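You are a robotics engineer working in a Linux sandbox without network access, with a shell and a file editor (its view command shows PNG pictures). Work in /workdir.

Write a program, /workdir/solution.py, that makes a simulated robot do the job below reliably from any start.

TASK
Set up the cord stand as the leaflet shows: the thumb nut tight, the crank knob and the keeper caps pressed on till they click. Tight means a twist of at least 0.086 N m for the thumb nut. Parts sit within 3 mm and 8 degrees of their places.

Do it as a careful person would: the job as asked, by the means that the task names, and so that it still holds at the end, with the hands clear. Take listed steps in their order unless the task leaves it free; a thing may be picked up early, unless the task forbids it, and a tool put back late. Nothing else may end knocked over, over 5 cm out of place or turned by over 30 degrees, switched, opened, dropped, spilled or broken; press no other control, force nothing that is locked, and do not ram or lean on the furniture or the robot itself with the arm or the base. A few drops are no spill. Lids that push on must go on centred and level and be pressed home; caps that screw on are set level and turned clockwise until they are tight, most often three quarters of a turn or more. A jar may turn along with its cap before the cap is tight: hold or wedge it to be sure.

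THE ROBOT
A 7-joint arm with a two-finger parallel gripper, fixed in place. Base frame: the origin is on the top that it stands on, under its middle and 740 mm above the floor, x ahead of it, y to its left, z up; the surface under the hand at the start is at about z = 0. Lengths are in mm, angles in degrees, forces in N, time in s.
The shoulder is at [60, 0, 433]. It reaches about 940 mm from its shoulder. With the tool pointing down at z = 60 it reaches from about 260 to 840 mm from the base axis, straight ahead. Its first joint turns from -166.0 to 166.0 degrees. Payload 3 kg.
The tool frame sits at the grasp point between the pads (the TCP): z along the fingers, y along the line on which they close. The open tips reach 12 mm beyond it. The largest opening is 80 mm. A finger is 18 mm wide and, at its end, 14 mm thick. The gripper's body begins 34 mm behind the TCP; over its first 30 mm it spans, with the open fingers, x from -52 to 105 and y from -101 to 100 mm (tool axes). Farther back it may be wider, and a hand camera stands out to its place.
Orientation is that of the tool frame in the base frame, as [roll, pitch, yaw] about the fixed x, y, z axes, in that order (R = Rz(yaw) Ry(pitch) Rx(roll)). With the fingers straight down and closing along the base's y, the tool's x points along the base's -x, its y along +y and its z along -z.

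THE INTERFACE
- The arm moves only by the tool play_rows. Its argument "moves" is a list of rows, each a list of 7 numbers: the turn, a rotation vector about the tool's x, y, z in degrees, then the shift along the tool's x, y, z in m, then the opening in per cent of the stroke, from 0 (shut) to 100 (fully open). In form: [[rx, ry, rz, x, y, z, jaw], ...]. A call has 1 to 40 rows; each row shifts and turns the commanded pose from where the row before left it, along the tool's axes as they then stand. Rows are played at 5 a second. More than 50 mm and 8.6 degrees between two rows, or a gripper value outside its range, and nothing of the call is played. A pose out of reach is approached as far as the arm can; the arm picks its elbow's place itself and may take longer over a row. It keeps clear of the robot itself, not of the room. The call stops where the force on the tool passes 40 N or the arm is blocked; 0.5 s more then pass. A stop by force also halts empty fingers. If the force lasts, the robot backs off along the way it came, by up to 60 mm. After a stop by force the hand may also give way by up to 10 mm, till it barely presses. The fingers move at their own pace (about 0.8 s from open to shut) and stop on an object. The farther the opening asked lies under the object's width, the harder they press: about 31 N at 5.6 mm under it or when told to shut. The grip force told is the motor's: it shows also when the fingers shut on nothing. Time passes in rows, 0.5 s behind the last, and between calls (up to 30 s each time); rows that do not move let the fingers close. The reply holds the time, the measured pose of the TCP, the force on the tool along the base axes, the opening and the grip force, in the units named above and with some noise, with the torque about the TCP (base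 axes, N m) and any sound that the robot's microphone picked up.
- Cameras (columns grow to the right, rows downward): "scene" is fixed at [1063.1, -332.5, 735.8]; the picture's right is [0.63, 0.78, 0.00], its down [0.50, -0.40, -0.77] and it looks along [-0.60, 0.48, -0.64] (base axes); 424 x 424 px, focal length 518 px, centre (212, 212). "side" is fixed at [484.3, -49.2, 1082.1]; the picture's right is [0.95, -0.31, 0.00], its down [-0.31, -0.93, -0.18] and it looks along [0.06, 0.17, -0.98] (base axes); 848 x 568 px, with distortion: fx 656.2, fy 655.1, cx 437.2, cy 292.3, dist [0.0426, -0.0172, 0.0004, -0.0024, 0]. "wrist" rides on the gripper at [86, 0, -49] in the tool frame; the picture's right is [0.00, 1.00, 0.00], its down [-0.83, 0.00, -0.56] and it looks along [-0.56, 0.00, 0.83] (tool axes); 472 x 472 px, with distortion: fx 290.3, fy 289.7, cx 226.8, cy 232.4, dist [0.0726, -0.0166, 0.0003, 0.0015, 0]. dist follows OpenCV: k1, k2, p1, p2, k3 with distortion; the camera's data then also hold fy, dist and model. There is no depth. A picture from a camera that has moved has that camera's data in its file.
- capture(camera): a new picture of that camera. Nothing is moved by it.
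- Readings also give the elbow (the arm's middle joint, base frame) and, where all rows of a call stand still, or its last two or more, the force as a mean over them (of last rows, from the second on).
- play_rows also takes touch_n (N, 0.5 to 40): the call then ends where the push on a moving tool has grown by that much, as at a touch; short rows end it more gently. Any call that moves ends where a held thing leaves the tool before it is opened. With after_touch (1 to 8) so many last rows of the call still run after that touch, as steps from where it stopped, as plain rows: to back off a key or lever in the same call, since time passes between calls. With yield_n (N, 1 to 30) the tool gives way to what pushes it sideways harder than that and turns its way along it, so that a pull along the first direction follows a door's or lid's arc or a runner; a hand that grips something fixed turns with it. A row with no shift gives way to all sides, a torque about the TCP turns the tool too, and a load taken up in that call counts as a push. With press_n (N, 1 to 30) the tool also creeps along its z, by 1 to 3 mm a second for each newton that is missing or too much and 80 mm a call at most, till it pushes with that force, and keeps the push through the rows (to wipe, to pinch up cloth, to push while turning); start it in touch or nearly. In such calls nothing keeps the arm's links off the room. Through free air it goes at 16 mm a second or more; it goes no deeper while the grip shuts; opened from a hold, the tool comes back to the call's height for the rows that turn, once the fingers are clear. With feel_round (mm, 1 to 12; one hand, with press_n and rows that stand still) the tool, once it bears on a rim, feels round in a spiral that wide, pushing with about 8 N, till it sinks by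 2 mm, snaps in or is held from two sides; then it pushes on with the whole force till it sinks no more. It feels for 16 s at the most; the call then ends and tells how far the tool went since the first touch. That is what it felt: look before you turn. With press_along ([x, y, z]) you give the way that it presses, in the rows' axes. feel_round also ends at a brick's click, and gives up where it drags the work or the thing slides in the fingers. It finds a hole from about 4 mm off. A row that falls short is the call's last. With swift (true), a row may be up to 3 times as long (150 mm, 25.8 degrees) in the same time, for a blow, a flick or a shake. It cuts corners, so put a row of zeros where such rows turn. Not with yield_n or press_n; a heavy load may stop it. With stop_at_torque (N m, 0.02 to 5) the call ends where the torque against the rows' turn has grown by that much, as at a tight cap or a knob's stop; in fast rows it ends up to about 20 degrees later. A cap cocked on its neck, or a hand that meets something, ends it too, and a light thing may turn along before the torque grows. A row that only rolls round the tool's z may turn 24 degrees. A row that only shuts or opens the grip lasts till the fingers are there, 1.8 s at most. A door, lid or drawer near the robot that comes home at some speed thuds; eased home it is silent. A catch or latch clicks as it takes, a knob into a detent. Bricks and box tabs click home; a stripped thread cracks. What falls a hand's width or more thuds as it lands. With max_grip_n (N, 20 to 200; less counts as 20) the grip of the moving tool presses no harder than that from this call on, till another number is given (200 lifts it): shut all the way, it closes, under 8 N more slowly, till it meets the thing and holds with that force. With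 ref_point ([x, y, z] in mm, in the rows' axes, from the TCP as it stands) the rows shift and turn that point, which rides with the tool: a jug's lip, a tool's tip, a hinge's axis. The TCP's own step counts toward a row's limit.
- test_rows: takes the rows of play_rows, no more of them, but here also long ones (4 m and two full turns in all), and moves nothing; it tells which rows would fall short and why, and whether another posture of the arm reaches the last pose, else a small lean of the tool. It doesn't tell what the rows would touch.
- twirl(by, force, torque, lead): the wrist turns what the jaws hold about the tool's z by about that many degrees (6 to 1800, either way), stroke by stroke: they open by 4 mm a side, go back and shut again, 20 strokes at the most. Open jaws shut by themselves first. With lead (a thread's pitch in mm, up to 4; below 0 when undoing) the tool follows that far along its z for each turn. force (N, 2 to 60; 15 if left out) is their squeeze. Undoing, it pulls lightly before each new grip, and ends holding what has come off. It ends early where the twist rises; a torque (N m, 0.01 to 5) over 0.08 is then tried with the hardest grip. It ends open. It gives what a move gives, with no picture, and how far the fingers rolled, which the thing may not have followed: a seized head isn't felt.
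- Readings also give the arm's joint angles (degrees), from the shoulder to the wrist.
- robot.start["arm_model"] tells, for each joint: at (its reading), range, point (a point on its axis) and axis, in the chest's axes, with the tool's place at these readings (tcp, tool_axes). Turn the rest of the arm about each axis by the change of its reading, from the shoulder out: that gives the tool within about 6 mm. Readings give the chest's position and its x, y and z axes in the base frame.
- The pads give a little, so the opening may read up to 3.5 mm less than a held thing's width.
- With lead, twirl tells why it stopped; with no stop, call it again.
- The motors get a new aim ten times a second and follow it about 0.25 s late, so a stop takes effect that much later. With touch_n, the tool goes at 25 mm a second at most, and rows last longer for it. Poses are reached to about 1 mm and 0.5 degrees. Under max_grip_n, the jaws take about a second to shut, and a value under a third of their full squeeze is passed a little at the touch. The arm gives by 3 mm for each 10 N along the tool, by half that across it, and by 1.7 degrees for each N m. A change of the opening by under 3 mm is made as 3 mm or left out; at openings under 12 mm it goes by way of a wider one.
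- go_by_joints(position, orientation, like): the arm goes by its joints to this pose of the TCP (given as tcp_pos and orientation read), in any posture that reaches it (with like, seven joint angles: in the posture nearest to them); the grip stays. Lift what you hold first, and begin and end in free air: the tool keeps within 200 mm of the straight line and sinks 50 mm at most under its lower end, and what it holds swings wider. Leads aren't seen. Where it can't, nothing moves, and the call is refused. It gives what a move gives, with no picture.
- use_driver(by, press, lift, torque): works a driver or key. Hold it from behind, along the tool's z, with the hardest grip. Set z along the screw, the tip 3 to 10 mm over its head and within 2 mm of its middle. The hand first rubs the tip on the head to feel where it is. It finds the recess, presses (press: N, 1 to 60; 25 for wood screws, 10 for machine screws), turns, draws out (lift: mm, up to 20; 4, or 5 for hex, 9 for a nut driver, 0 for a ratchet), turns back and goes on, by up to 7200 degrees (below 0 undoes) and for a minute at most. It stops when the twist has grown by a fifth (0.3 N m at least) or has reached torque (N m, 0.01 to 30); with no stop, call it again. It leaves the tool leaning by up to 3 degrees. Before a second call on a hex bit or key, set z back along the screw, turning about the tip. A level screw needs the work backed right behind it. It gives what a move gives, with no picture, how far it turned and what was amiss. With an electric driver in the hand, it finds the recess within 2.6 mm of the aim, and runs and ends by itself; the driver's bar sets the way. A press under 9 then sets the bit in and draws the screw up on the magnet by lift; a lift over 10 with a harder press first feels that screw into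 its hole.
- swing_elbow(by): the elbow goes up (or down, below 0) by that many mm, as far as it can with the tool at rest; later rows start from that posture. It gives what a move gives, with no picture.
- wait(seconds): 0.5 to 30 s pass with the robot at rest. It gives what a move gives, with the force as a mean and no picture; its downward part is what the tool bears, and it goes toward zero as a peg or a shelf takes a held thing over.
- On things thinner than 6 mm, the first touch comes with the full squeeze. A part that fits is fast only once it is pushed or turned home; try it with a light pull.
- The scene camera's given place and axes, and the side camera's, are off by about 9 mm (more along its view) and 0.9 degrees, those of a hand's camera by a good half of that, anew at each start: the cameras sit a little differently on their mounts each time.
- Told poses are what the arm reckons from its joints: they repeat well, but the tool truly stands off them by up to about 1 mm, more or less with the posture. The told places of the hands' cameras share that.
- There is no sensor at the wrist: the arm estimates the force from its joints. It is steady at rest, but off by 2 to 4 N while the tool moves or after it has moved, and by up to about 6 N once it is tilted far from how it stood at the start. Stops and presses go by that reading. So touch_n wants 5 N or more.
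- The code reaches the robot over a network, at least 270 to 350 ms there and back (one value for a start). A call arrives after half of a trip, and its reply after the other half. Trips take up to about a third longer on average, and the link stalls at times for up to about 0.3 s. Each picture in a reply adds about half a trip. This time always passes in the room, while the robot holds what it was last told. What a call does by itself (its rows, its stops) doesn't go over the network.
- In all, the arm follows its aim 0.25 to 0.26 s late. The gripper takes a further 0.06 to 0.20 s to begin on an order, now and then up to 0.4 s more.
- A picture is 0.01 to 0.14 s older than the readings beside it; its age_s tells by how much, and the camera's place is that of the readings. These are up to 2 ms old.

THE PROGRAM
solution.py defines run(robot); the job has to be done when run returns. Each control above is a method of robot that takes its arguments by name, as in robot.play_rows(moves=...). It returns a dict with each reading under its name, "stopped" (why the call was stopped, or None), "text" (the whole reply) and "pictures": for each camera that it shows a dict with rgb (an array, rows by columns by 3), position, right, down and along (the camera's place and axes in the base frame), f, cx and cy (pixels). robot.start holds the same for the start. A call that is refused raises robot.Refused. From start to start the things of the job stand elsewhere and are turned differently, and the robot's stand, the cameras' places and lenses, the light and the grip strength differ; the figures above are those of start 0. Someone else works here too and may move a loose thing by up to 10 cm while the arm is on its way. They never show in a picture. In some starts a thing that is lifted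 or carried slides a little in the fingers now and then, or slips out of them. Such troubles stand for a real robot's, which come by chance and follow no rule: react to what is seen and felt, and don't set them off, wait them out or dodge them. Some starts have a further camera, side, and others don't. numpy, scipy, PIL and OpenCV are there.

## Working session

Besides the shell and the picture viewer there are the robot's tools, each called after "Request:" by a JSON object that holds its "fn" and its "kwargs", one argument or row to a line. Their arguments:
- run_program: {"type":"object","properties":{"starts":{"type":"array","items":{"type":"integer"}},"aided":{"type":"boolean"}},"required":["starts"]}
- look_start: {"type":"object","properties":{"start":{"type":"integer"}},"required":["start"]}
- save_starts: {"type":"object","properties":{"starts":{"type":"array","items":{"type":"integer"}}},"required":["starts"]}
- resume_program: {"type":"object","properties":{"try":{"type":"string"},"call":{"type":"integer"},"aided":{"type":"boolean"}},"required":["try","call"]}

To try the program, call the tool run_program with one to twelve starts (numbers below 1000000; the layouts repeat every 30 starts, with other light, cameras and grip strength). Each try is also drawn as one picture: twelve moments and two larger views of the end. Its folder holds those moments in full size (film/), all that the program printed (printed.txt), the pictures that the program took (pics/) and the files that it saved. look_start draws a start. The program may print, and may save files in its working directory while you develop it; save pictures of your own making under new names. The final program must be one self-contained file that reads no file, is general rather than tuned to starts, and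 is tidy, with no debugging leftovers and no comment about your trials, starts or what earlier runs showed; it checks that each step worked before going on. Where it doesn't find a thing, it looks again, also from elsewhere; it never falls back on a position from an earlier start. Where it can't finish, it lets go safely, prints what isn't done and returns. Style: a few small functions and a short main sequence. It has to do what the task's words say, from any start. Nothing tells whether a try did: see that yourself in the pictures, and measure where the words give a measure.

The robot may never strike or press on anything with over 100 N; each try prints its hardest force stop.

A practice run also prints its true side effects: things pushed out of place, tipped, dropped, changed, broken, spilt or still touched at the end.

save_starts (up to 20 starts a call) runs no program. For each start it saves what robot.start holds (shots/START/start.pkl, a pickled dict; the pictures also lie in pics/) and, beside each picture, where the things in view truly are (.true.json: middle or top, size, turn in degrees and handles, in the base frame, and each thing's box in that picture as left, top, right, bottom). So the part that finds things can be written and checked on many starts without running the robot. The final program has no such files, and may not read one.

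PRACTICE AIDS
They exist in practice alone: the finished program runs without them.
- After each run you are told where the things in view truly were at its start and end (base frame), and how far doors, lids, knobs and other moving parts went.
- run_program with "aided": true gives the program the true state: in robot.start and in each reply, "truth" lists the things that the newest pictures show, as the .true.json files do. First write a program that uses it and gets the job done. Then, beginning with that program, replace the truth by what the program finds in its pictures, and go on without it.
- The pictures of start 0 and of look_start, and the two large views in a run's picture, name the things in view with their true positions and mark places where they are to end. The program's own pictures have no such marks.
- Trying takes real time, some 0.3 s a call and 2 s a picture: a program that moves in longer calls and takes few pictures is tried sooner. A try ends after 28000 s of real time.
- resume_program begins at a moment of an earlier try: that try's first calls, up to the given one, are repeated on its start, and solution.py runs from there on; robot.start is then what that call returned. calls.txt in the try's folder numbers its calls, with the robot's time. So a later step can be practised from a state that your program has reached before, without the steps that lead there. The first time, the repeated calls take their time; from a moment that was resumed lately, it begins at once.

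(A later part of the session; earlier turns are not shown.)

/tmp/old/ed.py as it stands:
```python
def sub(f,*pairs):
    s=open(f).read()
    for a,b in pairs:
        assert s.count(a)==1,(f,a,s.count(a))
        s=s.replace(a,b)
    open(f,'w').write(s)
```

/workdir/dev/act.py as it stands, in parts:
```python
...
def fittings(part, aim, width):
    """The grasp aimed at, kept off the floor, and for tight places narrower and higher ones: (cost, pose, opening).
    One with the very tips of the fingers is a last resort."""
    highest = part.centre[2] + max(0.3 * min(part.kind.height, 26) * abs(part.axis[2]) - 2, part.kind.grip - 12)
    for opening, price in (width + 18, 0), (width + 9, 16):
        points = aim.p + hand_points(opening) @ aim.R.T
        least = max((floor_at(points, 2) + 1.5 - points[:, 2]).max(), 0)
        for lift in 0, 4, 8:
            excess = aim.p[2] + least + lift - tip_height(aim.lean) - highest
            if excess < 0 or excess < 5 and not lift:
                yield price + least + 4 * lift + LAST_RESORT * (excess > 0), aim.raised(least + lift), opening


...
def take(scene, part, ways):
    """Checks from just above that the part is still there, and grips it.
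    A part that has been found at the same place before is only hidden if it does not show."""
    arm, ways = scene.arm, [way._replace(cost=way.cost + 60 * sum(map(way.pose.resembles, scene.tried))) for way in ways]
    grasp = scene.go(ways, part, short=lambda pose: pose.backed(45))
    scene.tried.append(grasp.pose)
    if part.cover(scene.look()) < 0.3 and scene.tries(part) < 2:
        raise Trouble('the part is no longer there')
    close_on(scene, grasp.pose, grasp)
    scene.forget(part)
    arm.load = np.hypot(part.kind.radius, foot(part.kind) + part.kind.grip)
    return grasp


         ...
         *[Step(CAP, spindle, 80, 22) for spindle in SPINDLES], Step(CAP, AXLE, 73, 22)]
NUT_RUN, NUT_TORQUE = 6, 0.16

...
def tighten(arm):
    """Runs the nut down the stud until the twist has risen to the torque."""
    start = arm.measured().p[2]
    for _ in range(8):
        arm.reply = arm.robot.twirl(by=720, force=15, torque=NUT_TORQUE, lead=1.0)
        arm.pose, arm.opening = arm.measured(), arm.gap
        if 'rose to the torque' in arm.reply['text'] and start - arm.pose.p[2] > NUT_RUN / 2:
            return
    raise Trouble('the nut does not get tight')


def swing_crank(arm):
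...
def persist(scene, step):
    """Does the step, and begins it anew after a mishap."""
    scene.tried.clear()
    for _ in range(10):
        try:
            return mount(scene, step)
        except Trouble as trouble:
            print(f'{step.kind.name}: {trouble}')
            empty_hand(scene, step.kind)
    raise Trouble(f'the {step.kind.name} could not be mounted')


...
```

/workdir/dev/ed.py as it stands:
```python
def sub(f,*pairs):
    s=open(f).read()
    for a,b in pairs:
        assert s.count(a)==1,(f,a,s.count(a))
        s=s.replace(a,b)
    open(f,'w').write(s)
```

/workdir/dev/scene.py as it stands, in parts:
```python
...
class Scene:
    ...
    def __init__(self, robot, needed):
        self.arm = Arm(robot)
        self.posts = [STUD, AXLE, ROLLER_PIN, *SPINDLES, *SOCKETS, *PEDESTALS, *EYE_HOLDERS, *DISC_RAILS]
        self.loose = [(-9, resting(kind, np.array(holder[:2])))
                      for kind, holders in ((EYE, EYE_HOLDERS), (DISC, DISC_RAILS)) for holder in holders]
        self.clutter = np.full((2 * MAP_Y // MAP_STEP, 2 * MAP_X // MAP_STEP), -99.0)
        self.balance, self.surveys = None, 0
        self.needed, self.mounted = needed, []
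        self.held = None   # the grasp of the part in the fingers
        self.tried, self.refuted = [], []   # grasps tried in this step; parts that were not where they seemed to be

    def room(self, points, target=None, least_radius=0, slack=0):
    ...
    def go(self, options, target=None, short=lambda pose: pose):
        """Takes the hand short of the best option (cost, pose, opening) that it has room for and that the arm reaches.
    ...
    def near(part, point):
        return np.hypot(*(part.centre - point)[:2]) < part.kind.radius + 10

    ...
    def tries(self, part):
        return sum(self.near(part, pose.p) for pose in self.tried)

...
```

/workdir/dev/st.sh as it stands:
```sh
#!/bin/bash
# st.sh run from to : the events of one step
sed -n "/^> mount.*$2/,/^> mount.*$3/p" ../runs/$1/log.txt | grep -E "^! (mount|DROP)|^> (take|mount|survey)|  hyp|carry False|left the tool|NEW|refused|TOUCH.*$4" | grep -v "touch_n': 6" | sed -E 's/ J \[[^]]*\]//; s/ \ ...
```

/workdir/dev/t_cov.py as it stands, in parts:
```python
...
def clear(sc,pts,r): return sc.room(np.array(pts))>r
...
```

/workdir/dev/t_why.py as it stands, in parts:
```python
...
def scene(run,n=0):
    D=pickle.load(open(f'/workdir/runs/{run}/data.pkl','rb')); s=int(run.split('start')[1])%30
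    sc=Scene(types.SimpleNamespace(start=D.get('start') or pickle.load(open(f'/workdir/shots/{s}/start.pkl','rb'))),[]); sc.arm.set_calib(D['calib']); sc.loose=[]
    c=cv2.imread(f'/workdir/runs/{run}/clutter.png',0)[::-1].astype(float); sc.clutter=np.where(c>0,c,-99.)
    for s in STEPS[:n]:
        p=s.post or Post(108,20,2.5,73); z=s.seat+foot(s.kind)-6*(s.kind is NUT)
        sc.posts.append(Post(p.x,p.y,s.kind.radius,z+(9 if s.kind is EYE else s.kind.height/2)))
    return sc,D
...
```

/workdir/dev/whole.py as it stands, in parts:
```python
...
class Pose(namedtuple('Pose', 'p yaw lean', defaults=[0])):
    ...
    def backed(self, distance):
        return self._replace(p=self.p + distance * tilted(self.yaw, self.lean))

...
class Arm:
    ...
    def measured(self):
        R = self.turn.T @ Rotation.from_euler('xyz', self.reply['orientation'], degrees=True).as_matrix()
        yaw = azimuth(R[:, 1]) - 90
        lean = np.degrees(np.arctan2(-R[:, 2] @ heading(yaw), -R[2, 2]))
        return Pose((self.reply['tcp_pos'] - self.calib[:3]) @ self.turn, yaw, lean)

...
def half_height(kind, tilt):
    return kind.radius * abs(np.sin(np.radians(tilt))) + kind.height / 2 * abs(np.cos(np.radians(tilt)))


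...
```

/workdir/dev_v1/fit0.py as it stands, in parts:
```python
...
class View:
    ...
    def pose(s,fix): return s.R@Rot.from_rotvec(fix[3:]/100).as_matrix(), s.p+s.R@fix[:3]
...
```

Request:
{"fn": "run_program", "kwargs": {
  "starts": [140,141,142,143,144,145,146,147,148,149],
  "aided": true
}}

```text
start 140: the program ran to its end; ended at 1643 s after 832 calls; force stops 0; side effects: none; picture: runs/051_start140/film.png
truly, at the start (base frame, mm): cord spool middle [794.0, 359.0, 33.0], turned 135.0 degrees; guide eye middle [689.0, 379.0, 33.0], turned -45.0 degrees; tension disc middle [376.0, 72.0, 19.0], turned -135.0 degrees; cord spool middle [708.0, 253.0, 37.0], turned -169.0 degrees; guide eye middle [640.0, 329.0, 33.0], turned -45.0 degrees; tension disc middle [337.0, 33.0, 19.0], turned -135.0 degrees; tension spring middle [247.0, 102.0, 8.0], turned 89.0 degrees; measuring wheel middle [415.0, -9.0, 21.0], turned -135.0 degrees; pinch roller middle [215.0, 12.0, 7.0], turned 5.0 degrees; thumb nut middle [331.0, 161.0, 16.0], turned 180.0 degrees; crank knob middle [243.0, 159.0, 8.0], turned 63.0 degrees; keeper cap middle [521.0, 522.0, 8.0], turned -76.0 degrees; keeper cap middle [584.0, 491.0, 8.0], turned -167.0 degrees; keeper cap middle [441.0, 387.0, 8.0], turned -96.0 degrees
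truly, at the end (base frame, mm): cord spool middle [559.0, 281.0, 51.0], turned -144.0 degrees; guide eye middle [567.0, 191.0, 47.0], turned 45.0 degrees; tension disc middle [516.0, 182.0, 52.0], turned -150.0 degrees; cord spool middle [613.0, 226.0, 51.0], turned -154.0 degrees; guide eye middle [524.0, 234.0, 47.0], turned 45.0 degrees; tension disc middle [515.0, 182.0, 58.0], turned -105.0 degrees; tension spring middle [515.0, 182.0, 69.0], turned 119.0 degrees; measuring wheel middle [475.0, 113.0, 61.0], turned -135.0 degrees; pinch roller middle [436.0, 152.0, 56.0], turned 36.0 degrees; thumb nut middle [515.0, 183.0, 83.0], turned 116.0 degrees; crank knob middle [455.0, 93.0, 74.0], turned -49.0 degrees; keeper cap middle [559.0, 280.0, 88.0], turned -151.0 degrees; keeper cap middle [474.0, 113.0, 81.0], turned -137.0 degrees; keeper cap middle [613.0, 226.0, 88.0], turned -141.0 degrees; cord stand base middle [517.0, 184.0, 51.0], turned -135.0 degrees; cord stand parts board middle [517.0, 184.0, 10.0], turned -135.0 degrees
The cord stand is set up.

start 141: the program ran to its end; ended at 1933 s after 945 calls; force stops 0; side effects: none; picture: runs/051_start141/film.png
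truly, at the start (base frame, mm): cord spool middle [759.0, 361.0, 37.0], turned 81.0 degrees; guide eye middle [689.0, 379.0, 33.0], turned -45.0 degrees; tension disc middle [376.0, 72.0, 19.0], turned -135.0 degrees; cord spool middle [648.0, 152.0, 37.0], turned -139.0 degrees; guide eye middle [640.0, 329.0, 33.0], turned -45.0 degrees; tension disc middle [337.0, 33.0, 19.0], turned -135.0 degrees; tension spring middle [279.0, -25.0, 8.0], turned 136.0 degrees; measuring wheel middle [415.0, -9.0, 21.0], turned -135.0 degrees; pinch roller middle [217.0, 122.0, 7.0], turned -86.0 degrees; thumb nut middle [301.0, 155.0, 8.0], turned 128.0 degrees; crank knob middle [299.0, 0.0, 17.0], turned 5.0 degrees; keeper cap middle [566.0, 532.0, 8.0], turned -124.0 degrees; keeper cap middle [699.0, 536.0, 8.0], turned 129.0 degrees; keeper cap middle [341.0, 136.0, 17.0], turned 117.0 degrees; cord stand base middle [516.0, 184.0, 51.0], turned -135.0 degrees; cord stand leaflet middle [782.0, 56.0, 133.0], turned -138.0 degrees
truly, at the end (base frame, mm): cord spool middle [613.0, 227.0, 51.0], turned 81.0 degrees; guide eye middle [566.0, 191.0, 47.0], turned 45.0 degrees; tension disc middle [515.0, 183.0, 52.0], turned -120.0 degrees; cord spool middle [559.0, 281.0, 51.0], turned -139.0 degrees; guide eye middle [524.0, 234.0, 47.0], turned 45.0 degrees; tension disc middle [515.0, 183.0, 58.0], turned -105.0 degrees; tension spring middle [515.0, 184.0, 69.0], turned 147.0 degrees; measuring wheel middle [474.0, 114.0, 61.0], turned -137.0 degrees; pinch roller middle [436.0, 152.0, 56.0], turned 115.0 degrees; thumb nut middle [515.0, 183.0, 83.0], turned 64.0 degrees; crank knob middle [454.0, 94.0, 74.0], turned -35.0 degrees; keeper cap middle [474.0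, 113.0, 81.0], turned -171.0 degrees; keeper cap middle [559.0, 280.0, 88.0], turned 35.0 degrees; keeper cap middle [613.0, 227.0, 88.0], turned 171.0 degrees; cord stand base middle [517.0, 184.0, 51.0], turned -135.0 degrees; cord stand parts board middle [516.0, 184.0, 10.0], turned -135.0 degrees
spring: the fingers did not get down to the part
The cord stand is set up.

start 142: the program ran to its end; ended at 1675 s after 832 calls; force stops 0; side effects: none; picture: runs/051_start142/film.png
truly, at the start (base frame, mm): cord spool middle [829.0, 269.0, 37.0], turned 176.0 degrees; guide eye middle [725.0, 343.0, 33.0], turned -45.0 degrees; tension disc middle [412.0, 37.0, 19.0], turned -135.0 degrees; cord spool middle [758.0, 204.0, 37.0], turned 106.0 degrees; guide eye middle [675.0, 293.0, 33.0], turned -45.0 degrees; tension disc middle [373.0, -2.0, 19.0], turned -135.0 degrees; tension spring middle [250.0, 0.0, 8.0], turned -80.0 degrees; measuring wheel middle [462.0, -77.0, 21.0], turned 151.0 degrees; pinch roller middle [281.0, 96.0, 7.0], turned 162.0 degrees; thumb nut middle [443.0, 199.0, 16.0], turned 39.0 degrees; crank knob middle [273.0, -71.0, 8.0], turned 23.0 degrees; keeper cap middle [711.0, 414.0, 17.0], turned -53.0 degrees; keeper cap middle [755.0, 453.0, 8.0], turned -78.0 degrees; keeper cap middle [506.0, 355.0, 8.0], turned -20.0 degrees; blue cloth middle [429.0, -323.0, 22.0], its own corners [[432.0, -357.0, 9.0], [333.0, -426.0, 10.0], [428.0, -398.0, 25.0], [431.0, -211.0, 1.0]], 21% lying open; cord stand leaflet middle [711.0, -78.0, 133.0], turned -139.0 degrees
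truly, at the end (base frame, mm): cord spool middle [594.0, 245.0, 51.0], turned -120.0 degrees; guide eye middle [602.0, 155.0, 47.0], turned 45.0 degrees; tension disc middle [551.0, 147.0, 52.0], turned -104.0 degrees; cord spool middle [648.0, 191.0, 51.0], turned 106.0 degrees; guide eye middle [560.0, 198.0, 47.0], turned 45.0 degrees; tension disc middle [550.0, 146.0, 58.0], turned -75.0 degrees; tension spring middle [551.0, 147.0, 69.0], turned 18.0 degrees; measuring wheel middle [510.0, 77.0, 61.0], turned -133.0 degrees; pinch roller middle [472.0, 116.0, 56.0], turned 148.0 degrees; thumb nut middle [551.0, 147.0, 83.0], turned 30.0 degrees; crank knob middle [490.0, 57.0, 74.0], turned -45.0 degrees; keeper cap middle [648.0, 191.0, 88.0], turned -52.0 degrees; keeper cap middle [595.0, 244.0, 88.0], turned -14.0 degrees; keeper cap middle [510.0, 78.0, 81.0], turned -50.0 degrees; cord stand base middle [552.0, 148.0, 51.0], turned -135.0 degrees; cord stand parts board middle [552.0, 148.0, 10.0], turned -135.0 degrees
The cord stand is set up.

start 143: the program ran to its end; ended at 1713 s after 882 calls; force stops 0; side effects: none; picture: runs/051_start143/film.png
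truly, at the start (base frame, mm): cord spool middle [360.0, -171.0, 37.0], turned -125.0 degrees; guide eye middle [270.0, -195.0, 33.0], turned 0.0 degrees; tension disc middle [265.0, -633.0, 19.0], turned -90.0 degrees; cord spool middle [350.0, -271.0, 37.0], turned -90.0 degrees; guide eye middle [270.0, -265.0, 33.0], turned 0.0 degrees; tension disc middle [265.0, -688.0, 19.0], turned -90.0 degrees; tension spring middle [155.0, -766.0, 5.0], turned -51.0 degrees; measuring wheel middle [350.0, -663.0, 21.0], turned -90.0 degrees; pinch roller middle [156.0, -697.0, 12.0], turned 171.0 degrees; thumb nut middle [100.0, -608.0, 7.0], turned 133.0 degrees; crank knob middle [108.0, -661.0, 8.0], turned -138.0 degrees; keeper cap middle [102.0, -173.0, 8.0], turned -1.0 degrees; keeper cap middle [231.0, -162.0, 17.0], turned -118.0 degrees; keeper cap middle [71.0, -425.0, 8.0], turned -159.0 degrees; cord stand leaflet middle [557.0, -362.0, 133.0], turned -93.0 degrees; cord stand base middle [285.0, -455.0, 51.0], turned -90.0 degrees
truly, at the end (base frame, mm): cord spool middle [248.0, -357.0, 51.0], turned -111.0 degrees; guide eye middle [255.0, -415.0, 47.0], turned 90.0 degrees; tension disc middle [284.0, -458.0, 52.0], turned -75.0 degrees; cord spool middle [323.0, -358.0, 51.0], turned -90.0 degrees; guide eye middle [315.0, -415.0, 47.0], turned -90.0 degrees; tension disc middle [284.0, -457.0, 58.0], turned -150.0 degrees; tension spring middle [285.0, -457.0, 69.0], turned -37.0 degrees; measuring wheel middle [305.0, -535.0, 61.0], turned -92.0 degrees; pinch roller middle [251.0, -535.0, 56.0], turned -157.0 degrees; thumb nut middle [285.0, -457.0, 83.0], turned 137.0 degrees; crank knob middle [304.0, -563.0, 74.0], turned -8.0 degrees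; keeper cap middle [305.0, -535.0, 81.0], turned -98.0 degrees; keeper cap middle [247.0, -357.0, 88.0], turned -123.0 degrees; keeper cap middle [323.0, -357.0, 88.0], turned -115.0 degrees; cord stand base middle [285.0, -455.0, 51.0], turned -90.0 degrees; cord stand parts board middle [285.0, -455.0, 10.0], turned -90.0 degrees
The cord stand is set up.

start 144: the program ran to its end; ended at 1653 s after 831 calls; force stops 0; side effects: none; picture: runs/051_start144/film.png
truly, at the start (base frame, mm): cord spool middle [719.0, -420.0, 33.0], turned -96.0 degrees; guide eye middle [705.0, -270.0, 33.0], turned -90.0 degrees; tension disc middle [267.0, -265.0, 19.0], turned 180.0 degrees; cord spool middle [626.0, -326.0, 37.0], turned -67.0 degrees; guide eye middle [635.0, -270.0, 33.0], turned -90.0 degrees; tension disc middle [212.0, -265.0, 19.0], turned 180.0 degrees; tension spring middle [126.0, -213.0, 8.0], turned 148.0 degrees; measuring wheel middle [237.0, -350.0, 21.0], turned 180.0 degrees; pinch roller middle [218.0, -166.0, 16.0], turned -11.0 degrees; thumb nut middle [395.0, -114.0, 7.0], turned -129.0 degrees; crank knob middle [211.0, -225.0, 17.0], turned -28.0 degrees; keeper cap middle [669.0, -123.0, 8.0], turned 118.0 degrees; keeper cap middle [749.0, -10.0, 8.0], turned -69.0 degrees; keeper cap middle [632.0, -46.0, 8.0], turned 57.0 degrees; cord stand leaflet middle [396.0, -556.0, 133.0], turned -178.0 degrees; blue cloth middle [25.0, -532.0, 22.0], its own corners [[3.0, -558.0, 9.0], [-116.0, -537.0, 10.0], [-29.0, -584.0, 25.0], [105.0, -454.0, 1.0]], 21% lying open
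truly, at the end (base frame, mm): cord spool middle [543.0, -247.0, 51.0], turned 38.0 degrees; guide eye middle [485.0, -316.0, 47.0], turned 180.0 degrees; tension disc middle [442.0, -285.0, 52.0], turned -180.0 degrees; cord spool middle [543.0, -324.0, 51.0], turned -22.0 degrees; guide eye middle [485.0, -255.0, 47.0], turned 0.0 degrees; tension disc middle [442.0, -285.0, 58.0], turned 150.0 degrees; tension spring middle [442.0, -285.0, 69.0], turned 140.0 degrees; measuring wheel middle [366.0, -305.0, 61.0], turned -179.0 degrees; pinch roller middle [365.0, -252.0, 56.0], turned -11.0 degrees; thumb nut middle [443.0, -285.0, 83.0], turned -178.0 degrees; crank knob middle [338.0, -306.0, 74.0], turned 13.0 degrees; keeper cap middle [543.0, -247.0, 88.0], turned 170.0 degrees; keeper cap middle [365.0, -305.0, 81.0], turned -40.0 degrees; keeper cap middle [543.0, -323.0, 88.0], turned 28.0 degrees; cord stand base middle [445.0, -285.0, 51.0], turned 180.0 degrees; cord stand parts board middle [445.0, -285.0, 10.0], turned 180.0 degrees
The cord stand is set up.

start 145: the program ran to its end; ended at 1571 s after 796 calls; force stops 0; side effects: none; picture: runs/051_start145/film.png
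truly, at the start (base frame, mm): cord spool middle [763.0, -350.0, 37.0], turned 180.0 degrees; guide eye middle [755.0, -270.0, 33.0], turned -90.0 degrees; tension disc middle [317.0, -265.0, 19.0], turned 180.0 degrees; cord spool middle [670.0, -345.0, 37.0], turned 81.0 degrees; guide eye middle [685.0, -270.0, 33.0], turned -90.0 degrees; tension disc middle [262.0, -265.0, 19.0], turned 180.0 degrees; tension spring middle [253.0, -220.0, 17.0], turned -45.0 degrees; measuring wheel middle [289.0, -387.0, 21.0], turned 67.0 degrees; pinch roller middle [128.0, -271.0, 7.0], turned 15.0 degrees; thumb nut middle [515.0, -88.0, 7.0], turned -137.0 degrees; crank knob middle [253.0, -183.0, 17.0], turned -126.0 degrees; keeper cap middle [799.0, -172.0, 17.0], turned 45.0 degrees; keeper cap middle [765.0, -49.0, 8.0], turned 129.0 degrees; keeper cap middle [374.0, -114.0, 8.0], turned -21.0 degrees
truly, at the end (base frame, mm): cord spool middle [593.0, -248.0, 51.0], turned -150.0 degrees; guide eye middle [536.0, -316.0, 47.0], turned -180.0 degrees; tension disc middle [494.0, -286.0, 52.0], turned -164.0 degrees; cord spool middle [594.0, -324.0, 51.0], turned 81.0 degrees; guide eye middle [536.0, -256.0, 47.0], turned 0.0 degrees; tension disc middle [493.0, -286.0, 58.0], turned -150.0 degrees; tension spring middle [493.0, -286.0, 69.0], turned 45.0 degrees; measuring wheel middle [416.0, -306.0, 61.0], turned -179.0 degrees; pinch roller middle [416.0, -251.0, 56.0], turned 18.0 degrees; thumb nut middle [493.0, -286.0, 83.0], turned -173.0 degrees; crank knob middle [388.0, -306.0, 74.0], turned 176.0 degrees; keeper cap middle [593.0, -324.0, 88.0], turned 31.0 degrees; keeper cap middle [415.0, -306.0, 81.0], turned -6.0 degrees; keeper cap middle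 [593.0, -248.0, 88.0], turned 69.0 degrees; cord stand base middle [495.0, -286.0, 51.0], turned 180.0 degrees; cord stand parts board middle [495.0, -286.0, 10.0], turned 180.0 degrees
pinch roller: the part is no longer there
The cord stand is set up.

start 146: the program ran to its end; ended at 1886 s after 957 calls; force stops 0; side effects: none; picture: runs/051_start146/film.png
truly, at the start (base frame, mm): cord spool middle [761.0, 291.0, 37.0], turned -67.0 degrees; guide eye middle [654.0, 343.0, 33.0], turned -45.0 degrees; tension disc middle [341.0, 37.0, 19.0], turned -135.0 degrees; cord spool middle [703.0, 166.0, 32.0], turned -42.0 degrees; guide eye middle [605.0, 293.0, 33.0], turned -45.0 degrees; tension disc middle [302.0, -2.0, 19.0], turned -135.0 degrees; tension spring middle [260.0, 47.0, 17.0], turned -53.0 degrees; measuring wheel middle [380.0, -45.0, 21.0], turned -135.0 degrees; pinch roller middle [207.0, 64.0, 7.0], turned 21.0 degrees; thumb nut middle [403.0, 338.0, 7.0], turned -88.0 degrees; crank knob middle [211.0, -71.0, 8.0], turned 12.0 degrees; keeper cap middle [520.0, 490.0, 8.0], turned -148.0 degrees; keeper cap middle [692.0, 341.0, 17.0], turned 54.0 degrees; keeper cap middle [486.0, 389.0, 8.0], turned 124.0 degrees; cord stand base middle [481.0, 148.0, 51.0], turned -135.0 degrees; cord stand parts board middle [481.0, 148.0, 10.0], turned -135.0 degrees
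truly, at the end (base frame, mm): cord spool middle [524.0, 245.0, 51.0], turned -37.0 degrees; guide eye middle [531.0, 155.0, 47.0], turned 45.0 degrees; tension disc middle [481.0, 147.0, 52.0], turned -150.0 degrees; cord spool middle [578.0, 191.0, 51.0], turned 59.0 degrees; guide eye middle [489.0, 198.0, 47.0], turned 45.0 degrees; tension disc middle [480.0, 147.0, 58.0], turned -120.0 degrees; tension spring middle [480.0, 147.0, 69.0], turned 159.0 degrees; measuring wheel middle [439.0, 78.0, 61.0], turned -136.0 degrees; pinch roller middle [401.0, 116.0, 56.0], turned 98.0 degrees; thumb nut middle [480.0, 147.0, 83.0], turned -157.0 degrees; crank knob middle [419.0, 58.0, 74.0], turned -108.0 degrees; keeper cap middle [439.0, 78.0, 81.0], turned 77.0 degrees; keeper cap middle [578.0, 191.0, 88.0], turned 113.0 degrees; keeper cap middle [524.0, 245.0, 88.0], turned 95.0 degrees; cord stand base middle [482.0, 149.0, 51.0], turned -135.0 degrees; cord stand parts board middle [481.0, 149.0, 10.0], turned -135.0 degrees
crank knob: the part has slipped
The cord stand is set up.

start 147: the program ran to its end; ended at 1961 s after 980 calls; force stops 0; side effects: none; picture: runs/051_start147/film.png
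truly, at the start (base frame, mm): cord spool middle [392.0, 81.0, 37.0], turned -112.0 degrees; guide eye middle [329.0, -18.0, 33.0], turned 45.0 degrees; tension disc middle [635.0, -331.0, 19.0], turned -45.0 degrees; cord spool middle [595.0, -62.0, 32.0], turned -125.0 degrees; guide eye middle [378.0, -67.0, 33.0], turned 45.0 degrees; tension disc middle [674.0, -370.0, 19.0], turned -45.0 degrees; tension spring middle [718.0, -520.0, 8.0], turned -41.0 degrees; measuring wheel middle [716.0, -292.0, 21.0], turned -45.0 degrees; pinch roller middle [544.0, -470.0, 7.0], turned -10.0 degrees; thumb nut middle [426.0, -319.0, 7.0], turned 167.0 degrees; crank knob middle [700.0, -491.0, 8.0], turned -36.0 degrees; keeper cap middle [263.0, -152.0, 8.0], turned 128.0 degrees; keeper cap middle [245.0, -12.0, 10.0], turned 39.0 degrees; keeper cap middle [303.0, -293.0, 8.0], turned -98.0 degrees; cord stand base middle [523.0, -191.0, 51.0], turned -45.0 degrees; cord stand parts board middle [523.0, -191.0, 10.0], turned -45.0 degrees
truly, at the end (base frame, mm): cord spool middle [481.0, -95.0, 51.0], turned -112.0 degrees; guide eye middle [474.0, -184.0, 47.0], turned -45.0 degrees; tension disc middle [524.0, -193.0, 52.0], turned -30.0 degrees; cord spool middle [427.0, -149.0, 51.0], turned -116.0 degrees; guide eye middle [516.0, -142.0, 47.0], turned -45.0 degrees; tension disc middle [525.0, -192.0, 58.0], turned 0.0 degrees; tension spring middle [524.0, -192.0, 69.0], turned -130.0 degrees; measuring wheel middle [594.0, -234.0, 61.0], turned -45.0 degrees; pinch roller middle [555.0, -272.0, 56.0], turned -24.0 degrees; thumb nut middle [525.0, -193.0, 83.0], turned 161.0 degrees; crank knob middle [614.0, -254.0, 74.0], turned -4.0 degrees;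 keeper cap middle [594.0, -234.0, 81.0], turned 83.0 degrees; keeper cap middle [481.0, -95.0, 88.0], turned -141.0 degrees; keeper cap middle [427.0, -149.0, 88.0], turned -38.0 degrees; cord stand base middle [523.0, -191.0, 51.0], turned -45.0 degrees; cord stand parts board middle [523.0, -191.0, 10.0], turned -45.0 degrees
spring: the part is no longer there
keeper cap: the fingers did not find the part
The cord stand is set up.

start 148: the program ran to its end; ended at 1996 s after 951 calls; force stops 0; side effects: none; picture: runs/051_start148/film.png
truly, at the start (base frame, mm): cord spool middle [806.0, 307.0, 37.0], turned 30.0 degrees; guide eye middle [689.0, 379.0, 33.0], turned -45.0 degrees; tension disc middle [376.0, 72.0, 19.0], turned -135.0 degrees; cord spool middle [765.0, 239.0, 33.0], turned 153.0 degrees; guide eye middle [640.0, 329.0, 33.0], turned -45.0 degrees; tension disc middle [337.0, 33.0, 19.0], turned -135.0 degrees; tension spring middle [266.0, 57.0, 17.0], turned -105.0 degrees; measuring wheel middle [420.0, -1.0, 21.0], turned 50.0 degrees; pinch roller middle [189.0, 101.0, 7.0], turned 23.0 degrees; thumb nut middle [238.0, 262.0, 7.0], turned 45.0 degrees; crank knob middle [211.0, -16.0, 8.0], turned -116.0 degrees; keeper cap middle [645.0, 524.0, 8.0], turned 107.0 degrees; keeper cap middle [579.0, 484.0, 8.0], turned 61.0 degrees; keeper cap middle [390.0, 324.0, 8.0], turned -14.0 degrees; blue cloth middle [394.0, -287.0, 22.0], its own corners [[397.0, -321.0, 9.0], [298.0, -390.0, 10.0], [393.0, -363.0, 25.0], [396.0, -176.0, 1.0]], 21% lying open; cord stand leaflet middle [724.0, -10.0, 133.0], turned -135.0 degrees
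truly, at the end (base frame, mm): cord spool middle [560.0, 280.0, 51.0], turned 126.0 degrees; guide eye middle [567.0, 192.0, 47.0], turned 45.0 degrees; tension disc middle [516.0, 183.0, 52.0], turned -105.0 degrees; cord spool middle [613.0, 227.0, 51.0], turned 147.0 degrees; guide eye middle [524.0, 234.0, 47.0], turned 45.0 degrees; tension disc middle [515.0, 183.0, 58.0], turned -120.0 degrees; tension spring middle [515.0, 183.0, 69.0], turned 142.0 degrees; measuring wheel middle [474.0, 114.0, 61.0], turned -139.0 degrees; pinch roller middle [436.0, 152.0, 56.0], turned -40.0 degrees; thumb nut middle [515.0, 183.0, 83.0], turned 56.0 degrees; crank knob middle [453.0, 95.0, 74.0], turned -84.0 degrees; keeper cap middle [474.0, 114.0, 81.0], turned 156.0 degrees; keeper cap middle [559.0, 281.0, 88.0], turned 45.0 degrees; keeper cap middle [613.0, 227.0, 88.0], turned -44.0 degrees; cord stand base middle [517.0, 184.0, 51.0], turned -135.0 degrees; cord stand parts board middle [517.0, 184.0, 10.0], turned -135.0 degrees
The cord stand is set up.

start 149: the program ran to its end; ended at 2373 s after 1524 calls; force stops 0; side effects: none; picture: runs/051_start149/film.png
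truly, at the start (base frame, mm): cord spool middle [165.0, 416.0, 34.0], turned -153.0 degrees; guide eye middle [195.0, 270.0, 33.0], turned 90.0 degrees; tension disc middle [633.0, 265.0, 19.0], turned 0.0 degrees; cord spool middle [274.0, 404.0, 37.0], turned 123.0 degrees; guide eye middle [265.0, 270.0, 33.0], turned 90.0 degrees; tension disc middle [688.0, 265.0, 19.0], turned 0.0 degrees; tension spring middle [799.0, 217.0, 8.0], turned 16.0 degrees; measuring wheel middle [674.0, 395.0, 21.0], turned -167.0 degrees; pinch roller middle [744.0, 242.0, 16.0], turned -49.0 degrees; thumb nut middle [557.0, 156.0, 8.0], turned -25.0 degrees; crank knob middle [693.0, 104.0, 8.0], turned -74.0 degrees; keeper cap middle [195.0, 151.0, 10.0], turned 4.0 degrees; keeper cap middle [229.0, 274.0, 17.0], turned 90.0 degrees; keeper cap middle [325.0, 97.0, 8.0], turned -45.0 degrees; cord stand base middle [455.0, 285.0, 51.0], turned 0.0 degrees; cord stand parts board middle [455.0, 285.0, 10.0], turned 0.0 degrees
truly, at the end (base frame, mm): cord spool middle [165.0, 417.0, 34.0], turned -153.0 degrees; guide eye middle [415.0, 254.0, 47.0], turned -180.0 degrees; tension disc middle [456.0, 284.0, 52.0], turned 30.0 degrees; cord spool middle [274.0, 404.0, 37.0], turned 123.0 degrees; guide eye middle [415.0, 314.0, 47.0], turned 0.0 degrees; tension disc middle [457.0, 284.0, 58.0], turned 15.0 degrees; tension spring middle [457.0, 285.0, 69.0], turned 45.0 degrees; measuring wheel middle [674.0, 395.0, 21.0], turned -167.0 degrees; pinch roller middle [744.0, 242.0, 16.0], turned -49.0 degrees; thumb nut middle [457.0, 285.0, 83.0], turned 120.0 degrees; crank knob middle [693.0, 104.0, 8.0], turned -74.0 degrees; keeper cap middle [195.0, 151.0,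 10.0], turned 4.0 degrees; keeper cap middle [229.0, 274.0, 17.0], turned 89.0 degrees; keeper cap middle [325.0, 97.0, 8.0], turned -45.0 degrees; cord stand base middle [455.0, 285.0, 51.0], turned 0.0 degrees; cord stand parts board middle [455.0, 285.0, 10.0], turned 0.0 degrees
thumb nut: the nut does not get tight
thumb nut: no thumb nut was found
thumb nut: no thumb nut was found
thumb nut: no thumb nut was found
thumb nut: no thumb nut was found
thumb nut: no thumb nut was found
thumb nut: no thumb nut was found
thumb nut: no thumb nut was found
thumb nut: no thumb nut was found
thumb nut: no thumb nut was found
Stopped: the thumb nut could not be mounted. Not mounted: thumb nut, pinch roller, measuring wheel, crank knob, cord spool, cord spool, keeper cap, keeper cap, keeper cap
```

```bash
cd /workdir/dev; bash st.sh 050_start131 "cord spool" "keeper cap" | head -30; echo; bash st.sh 050_start132 "thumb nut" "pinch" | head -20; echo; bash st.sh 050_start137 "cord spool" "keeper cap" | head -14
```

```text
> mount cord spool 23 #629
 hyp c-12.6 m3.5 t18 @[-86.5 132.8 33.5] t18 az90 e[ 0.5 -0.9 0.5] tilt 18 yaw -170
> take G(c32 P([-86.5 140.2 56.9] y-90 l0) w51/69 lay18 h52 False) d622 rel128 #649
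 NEW spool [-120.4 -201.2 28. ] 0 #665
 hyp c-14.4 m1.6 t0 @[-120.5 -200. 27.4] t0 az0 e[ 0.1 -1.2 0.6] tilt 0 yaw -174
> take G(c0 P([-120.5 -200. 51.5] y-135 l0) w51/69 lay0 h52 True) d525 rel50 #680
> mount cord spool 23 #702
 hyp c-12.7 m3.1 t14 @[-304. 140.4 32. ] t14 az91 e[ 0.2 -1.6 1. ] tilt 13 yaw -16
> take G(c186 P([-304. 140.4 32.7] y151 l-30) w51/79 lay-30 h33 False) d804 rel-1 #722
! mount TROUBLE the fingers did not get down to the part
> mount cord spool 23 #726
 hyp c-12.1 m3.9 t13 @[-305.4 141.4 32.1] t13 az91 e[ 0.2 -1.1 -0.1] tilt 13 yaw -16
> take G(c186 P([-305.4 141.4 32.5] y-29 l30) w51/79 lay30 h33 False) d806 rel179 #747
! mount TROUBLE the fingers did not get down to the part
> mount cord spool 23 #751
 NEW spool [-306.6 141.7 32. ] 12 #757
 hyp c-12.5 m3.3 t13 @[-306.7 142.7 31.9] t13 az91 e[ 0.1 -1. 0.1] tilt 12 yaw -15
> take G(c187 P([-302.4 140.2 32.4] y151 l-10) w51/78 lay-10 h32 False) d803 rel-1 #772
 NEW spool [-124.7 -205.4 28. ] 0 #788
 hyp c-13.9 m1.9 t0 @[-125. -204.6 27.1] t0 az0 e[ 0.3 -0.8 0.9] tilt 0 yaw 81
> take G(c0 P([-125. -204.6 51.5] y-135 l0) w51/69 lay0 h52 True) d529 rel49 #803
> mount keeper cap 80 #825

> mount thumb nut 83 #298
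 hyp c-14.5 m2.9 t0 @[ 64.8 -101. 15. ] t0 az0 e[-0.5 0.4 1. ] tilt 0 yaw -2
> take G(c197 P([ 64.8 -101. 36.9] y135 l-15) w25/43 lay-15 h28 False) d398 rel-32 #318
! mount TROUBLE the fingers did not find the part
> mount thumb nut 83 #324
 hyp c-15.4 m2.3 t0 @[ 64.2 -101.2 14.8] t0 az0 e[0. 0.6 1.2] tilt 0 yaw -1
> take G(c197 P([ 64.2 -101.2 36.9] y-45 l15) w25/43 lay15 h28 False) d399 rel148 #345
! mount TROUBLE the fingers did not find the part
> mount thumb nut 83 #351
 hyp c-14.8 m3.6 t0 @[ 63.8 -101.2 14.8] t0 az0 e[-0.2 1.2 1.2] tilt 0 yaw -2
> take G(c0 P([ 63.8 -101.2 22.5] y90 l0) w25/43 lay0 h14 True) d399 rel-77 #372
 #381 play_rows 3 {'touch_n': 8} t=645 [514.3, 182.5, 96.8] F [-0.4, -3.8, 1.5] gap 23.8 36.7 ['stopped in row 3: TOUCH']
> mount pinch roller 49 #397

> mount cord spool 23 #622
 hyp c-13.4 m3.5 t0 @[-184.7 30. 36.6] t0 az0 e[-0.8 0.6 0.4] tilt 0 yaw -89
> take G(c0 P([-184.7 30. 60.5] y30 l0) w51/69 lay0 h52 True) d371 rel-15 #643
 #649 play_rows 8 t=1286 [407.0, 272.1, 152.7] F [-1.2, 2.1, 1.8] gap 17.9 0.0 ['stopped in row 8: the held thing left the tool; the command
! mount TROUBLE the fingers did not find the part
> mount cord spool 23 #656
 NEW spool [-181.4 38.5 37. ] 180 #662
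 hyp c-11.1 m3.8 t0 @[-180.9 38.4 36.7] t0 az0 e[-0.5 0.1 0.3] tilt 180 yaw -77
> take G(c0 P([-180.9 38.4 60.5] y0 l0) w51/69 lay0 h52 True) d380 rel-46 #677
 #686 play_rows 32 {'touch_n': 8} t=1359 [407.8, 272.5, 74.8] F [-1.5, 1.0, 1.1] gap 49.5 40.1 ['stopped in row 32: TOUCH']
> mount cord spool 23 #699
 hyp c-14.0 m2.5 t0 @[-292.6 49.9 36.6] t0 az0 e[-0.8 0.6 0.4] tilt 0 yaw -72
> take G(c0 P([-292.6 49.9 60.5] y165 l0) w51/69 lay0 h52 True) d323 rel103 #719
> mount keeper cap 80 #741
```

```bash
cd /workdir/dev; sed -n '/^> lower.*thumb nut/,/^> empty_hand/p' ../runs/051_start149/log.txt | sed -E 's/ J \[[^]]*\]//' | cut -c1-420 | head -30; echo; sed -n '/^> tighten/,/^> check_seated/p' ../runs/051_start148/log.txt | sed -E 's/ J \[[^]]*\]//' | cut -c1-420
```

```text
> lower  thumb nut 83 13.50 [0 15 30 45 60 75] [call 355]
   #356 play_rows 5  t=598 [543.9, 83.4, 48.1] F [0.2, 1.3, -1.7] gap 23.2 37.4 
   #357 play_rows 14  t=601 [456.9, 284.5, 117.2] F [-0.7, 0.5, 0.4] gap 23.2 38.3 
  carry True P([  2.    0.  117.5] y90 l0) d488 rel54 [33.0, 28.0, 2.0, 137.0, -4.0, 15.0, -51.0] 
   #359 play_rows 13 {'touch_n': 8} t=605 [456.2, 284.1, 101.6] F [0.2, 1.7, -0.4] gap 23.2 37.6 
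   #360 play_rows 3 {'touch_n': 8} t=607 [456.6, 284.4, 96.3] F [1.2, 0.9, -0.7] gap 23.2 38.1 ['stopped in row 3: TOUCH']
> push_home  thumb nut 83 P([ 2.   0.  96.5] y90 l0) [call 360]
> tighten  [call 360]
   #361 twirl 0 {'by': 720, 'force': 15, 'torque': 0.16, 'lead': 1.0} t=648 [456.8, 284.6, 99.6] F [-1.1, 1.5, -0.6] gap 37.5 0.0 ['fingers rolled: 720.0', 'strokes: 5']
   #362 twirl 0 {'by': 720, 'force': 15, 'torque': 0.16, 'lead': 1.0} t=699 [456.7, 284.7, 97.9] F [0.7, 1.7, -0.7] gap 37.5 0.0 ['fingers rolled: 720.0', 'strokes: 5']
   #363 twirl 0 {'by': 720, 'force': 15, 'torque': 0.16, 'lead': 1.0} t=750 [457.0, 284.1, 95.4] F [0.8, 0.0, -0.5] gap 37.5 0.1 ['fingers rolled: 720.0', 'strokes: 5']
   #364 twirl 0 {'by': 720, 'force': 15, 'torque': 0.16, 'lead': 1.0} t=784 [456.6, 284.4, 94.6] F [0.6, 0.7, -0.3] gap 37.5 0.1 ['fingers rolled: 204.0', 'strokes: 4', 'stopped: the twist at the wrist rose to the torque asked for']
   #365 twirl 0 {'by': 720, 'force': 15, 'torque': 0.16, 'lead': 1.0} t=796 [456.7, 284.5, 94.4] F [0.6, 1.6, -1.3] gap 37.5 0.1 ['fingers rolled: 1.0', 'strokes: 2', 'stopped: the twist at the wrist rose to the torque asked for']
   #366 twirl 0 {'by': 720, 'force': 15, 'torque': 0.16, 'lead': 1.0} t=808 [456.8, 284.6, 94.1] F [0.3, -0.2, -1.4] gap 37.5 0.0 ['fingers rolled: 0.0', 'strokes: 2', 'stopped: the twist at the wrist rose to the torque asked for']
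   #367 twirl 0 {'by': 720, 'force': 15, 'torque': 0.16, 'lead': 1.0} t=834 [456.5, 284.8, 93.7] F [-0.6, 1.1, -0.1] gap 37.5 0.0 ['fingers rolled: 81.0', 'strokes: 4', 'stopped: the twist at the wrist rose to the torque asked for']
   #368 twirl 0 {'by': 720, 'force': 15, 'torque': 0.16, 'lead': 1.0} t=846 [456.6, 284.7, 93.5] F [0.2, 0.4, -1.0] gap 37.5 0.0 ['fingers rolled: 0.0', 'strokes: 2', 'stopped: the twist at the wrist rose to the torque asked for']
! tighten TROUBLE the nut does not get tight
! mount TROUBLE the nut does not get tight
> empty_hand  thumb nut [call 368]

> tighten  [call 377]
   #378 twirl 0 {'by': 720, 'force': 15, 'torque': 0.16, 'lead': 1.0} t=746 [514.9, 182.7, 93.9] F [-0.8, 0.3, 1.1] gap 38.4 0.0 ['fingers rolled: 720.0', 'strokes: 6']
   #379 twirl 0 {'by': 720, 'force': 15, 'torque': 0.16, 'lead': 1.0} t=797 [514.9, 182.6, 92.0] F [-0.3, 1.3, 1.1] gap 38.4 0.0 ['fingers rolled: 720.0', 'strokes: 6']
   #380 twirl 0 {'by': 720, 'force': 15, 'torque': 0.16, 'lead': 1.0} t=848 [515.1, 182.7, 90.1] F [-1.7, 0.9, -0.6] gap 38.4 0.0 ['fingers rolled: 720.0', 'strokes: 6']
   #381 twirl 0 {'by': 720, 'force': 15, 'torque': 0.16, 'lead': 1.0} t=862 [515.1, 182.7, 90.3] F [-1.6, 0.7, 0.3] gap 37.6 0.1 ['fingers rolled: 28.0', 'strokes: 2', 'stopped: the twist at the wrist rose to the torque asked for']
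   #382 play_rows 6  t=864 [514.8, 182.1, 170.4] F [-1.9, -0.3, -1.4] gap 37.6 0.1 
> check_seated  thumb nut 83 [call 382]
```

```bash
cd /workdir/dev; python3 - <<'E'
from ed import sub
sub('act.py',("""    start = arm.measured().p[2]
    for _ in range(8):
        arm.reply = arm.robot.twirl(by=720, force=15, torque=NUT_TORQUE, lead=1.0)
        arm.pose, arm.opening = arm.measured(), arm.gap
        if 'rose to the torque' in arm.reply['text'] and start - arm.pose.p[2] > NUT_RUN / 2:
            return
""","""    run = 0
    for _ in range(8):
        arm.reply = arm.robot.twirl(by=720, force=15, torque=NUT_TORQUE, lead=NUT_PITCH)
        arm.pose, arm.opening = arm.measured(), arm.gap
        run += NUT_PITCH * arm.reply['fingers rolled'] / 360
        if 'rose to the torque' in arm.reply['text'] and run > NUT_RUN / 2:
            return
"""),("NUT_RUN, NUT_TORQUE = 6, 0.16","NUT_RUN, NUT_PITCH, NUT_TORQUE = 6, 1.0, 0.16"))
E
sed -i 's/^    run = 0$/    way = 0/; s/        run += NUT_PITCH/        way += NUT_PITCH/; s/and run > NUT_RUN/and way > NUT_RUN/' act.py
grep -n "^loose" ../runs/050_start132/log.txt | tr ',' '\n' | cut -c1-80; sed -n '/^> mount.*thumb nut/,/^> lower/p' ../runs/050_start132/log.txt | grep -v "go_by_joints\|  cover" | sed -E 's/ J \[[^]]*\]//' | cut -c1-170 | grep -A7 -E "^> take" | head -30
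```

```text
93:loose ['2.4 tension disc@[ 45.3 -96.1  12. ] t0 az0'
 '4.0 spring@[ 47.2 -85.3  17. ] t0 az0'
 '1.2 cord spool@[-216.1  151.8   27.5] t0 az0'
 '-9.0 tension disc@[178. -20.  19.] t0 az0'
 '1.1 measuring wheel@[209.8  82.2  15. ] t0 az0'
 '14.2 pinch roller@[  3.2 -60.1  30. ] t0 az0'
 '-9.0 tension disc@[233. -20.  19.] t0 az0'
 '3.5 guide eye@[-283.1   -8.8   33. ] t0 az0'
 '-9.0 guide eye@[-260.  -15.   47.] t0 az0'
 '-9.0 guide eye@[-190.  -15.   47.] t0 az0'
 '2.2 cord spool@[-299.9   58.6   36.5] t0 az0'
 '1.6 keeper cap@[-302.   -34.2   17. ] t0 az0'
 '1.3 keeper cap@[-232.6 -132.2    8. ] t0 az0'
 '12.0 spring@[ -5.3 -62.3  31. ] t0 az0'
 '12.8 spring@[ 23.2 -66.5  31. ] t0 az0'
 '1.1 keeper cap@[ -69.7 -138.8    8. ] t0 az0'
 '1.4 thumb nut@[  64.7 -101.3   15.5] t0 az0'
 '1.1 spring@[275.4 -49.7  17. ] t0 az0'
 '1.5 pinch roller@[387.2 -15.8   7. ] t0 az0'
 '1.1 crank knob@[ 236.1 -173.7   13. ] t0 az0']
> take G(c197 P([  64.8 -101.    36.9] y135 l-15) w25/43 lay-15 h28 False) d398 rel-32 [call 318]
   #320 play_rows 7 {'touch_n': 12} t=530 [394.9, 209.7, 51.5] F [-0.6, -1.1, 0.3] gap 42.9 0.2 
   #321 play_rows 11 {'touch_n': 12} t=533 [398.4, 209.6, 35.8] F [-2.2, -0.9, 1.2] gap 42.9 0.0 
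   #322 play_rows 1  t=535 [398.4, 209.9, 36.1] F [-2.0, 1.3, 2.0] gap 0.0 25.5 
   #323 play_rows 1  t=536 [398.4, 209.8, 36.1] F [-2.2, 1.7, 1.3] gap 42.9 0.0 
! take TROUBLE the fingers did not find the part
! mount TROUBLE the fingers did not find the part
> empty_hand  thumb nut [call 323]
--
> take G(c197 P([  64.2 -101.2   36.9] y-45 l15) w25/43 lay15 h28 False) d399 rel148 [call 345]
   #347 play_rows 7 {'touch_n': 12} t=576 [394.8, 210.3, 50.8] F [-0.4, -1.1, 0.4] gap 42.9 0.1 
   #348 play_rows 11 {'touch_n': 12} t=579 [398.5, 210.3, 36.0] F [-0.6, -1.1, 1.5] gap 42.9 0.0 
   #349 play_rows 1  t=581 [398.5, 210.4, 36.2] F [0.6, -1.4, 1.7] gap 0.0 27.4 
   #350 play_rows 1  t=582 [398.4, 210.4, 36.2] F [0.8, -0.5, 1.4] gap 42.9 0.0 
! take TROUBLE the fingers did not find the part
! mount TROUBLE the fingers did not find the part
> empty_hand  thumb nut [call 350]
--
> take G(c0 P([  63.8 -101.2   22.5] y90 l0) w25/43 lay0 h14 True) d399 rel-77 [call 372]
   #374 play_rows 6 {'touch_n': 12} t=628 [399.0, 210.3, 37.2] F [-0.1, 0.7, 0.9] gap 42.9 0.1 
   #375 play_rows 10 {'touch_n': 12} t=631 [399.1, 210.5, 22.8] F [0.9, -0.4, 1.8] gap 42.9 0.0 
   #376 play_rows 1  t=633 [399.0, 210.5, 22.8] F [1.1, -0.4, 1.7] gap 23.8 36.9 
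> lower  thumb nut 83 13.50 [0 15 30 45 60 75] [call 376]
```

```bash
cd /workdir/dev; python3 - <<'E'
from ed import sub
sub('act.py',("""    highest = part.centre[2] + max(0.3 * min(part.kind.height, 26) * abs(part.axis[2]) - 2, part.kind.grip - 12)
""","""    highest = part.centre[2] + max(0.3 * min(part.kind.height, 26) * abs(part.axis[2]) - 2, part.kind.grip - 12)
    spare = min(part.centre[2] + half_height(part.kind, part.tilt) - 2 - highest, 5)
"""),("if excess < 0 or excess < 5 and not lift:","if excess < 0 or excess < spare and not lift:"),
("""    grasp = scene.go(ways, part, short=lambda pose: pose.backed(45))
""","""    scene.aimed_at.append(part.centre)
    grasp = scene.go(ways, part, short=lambda pose: pose.backed(45))
"""),("    scene.tried.clear()\n","    scene.aimed_at, scene.tried = [], []\n"))
sub('scene.py',("""        self.tried, self.refuted = [], []   # grasps tried in this step; parts that were not where they seemed to be
""","""        self.aimed_at, self.tried = [], []   # places and grasps tried in this step
        self.refuted = []   # parts that were not where they seemed to be
"""),("sum(self.near(part, pose.p) for pose in self.tried)","sum(self.near(part, point) for point in self.aimed_at)"))
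E
python3 mk.py dev
```

```text
undefined: set() lines 1329 longest 126
eye [(0, 0, 0, 44, 8), (51, 50, -40, 40, 18), (44, 50, -32, 45, 8)]
```

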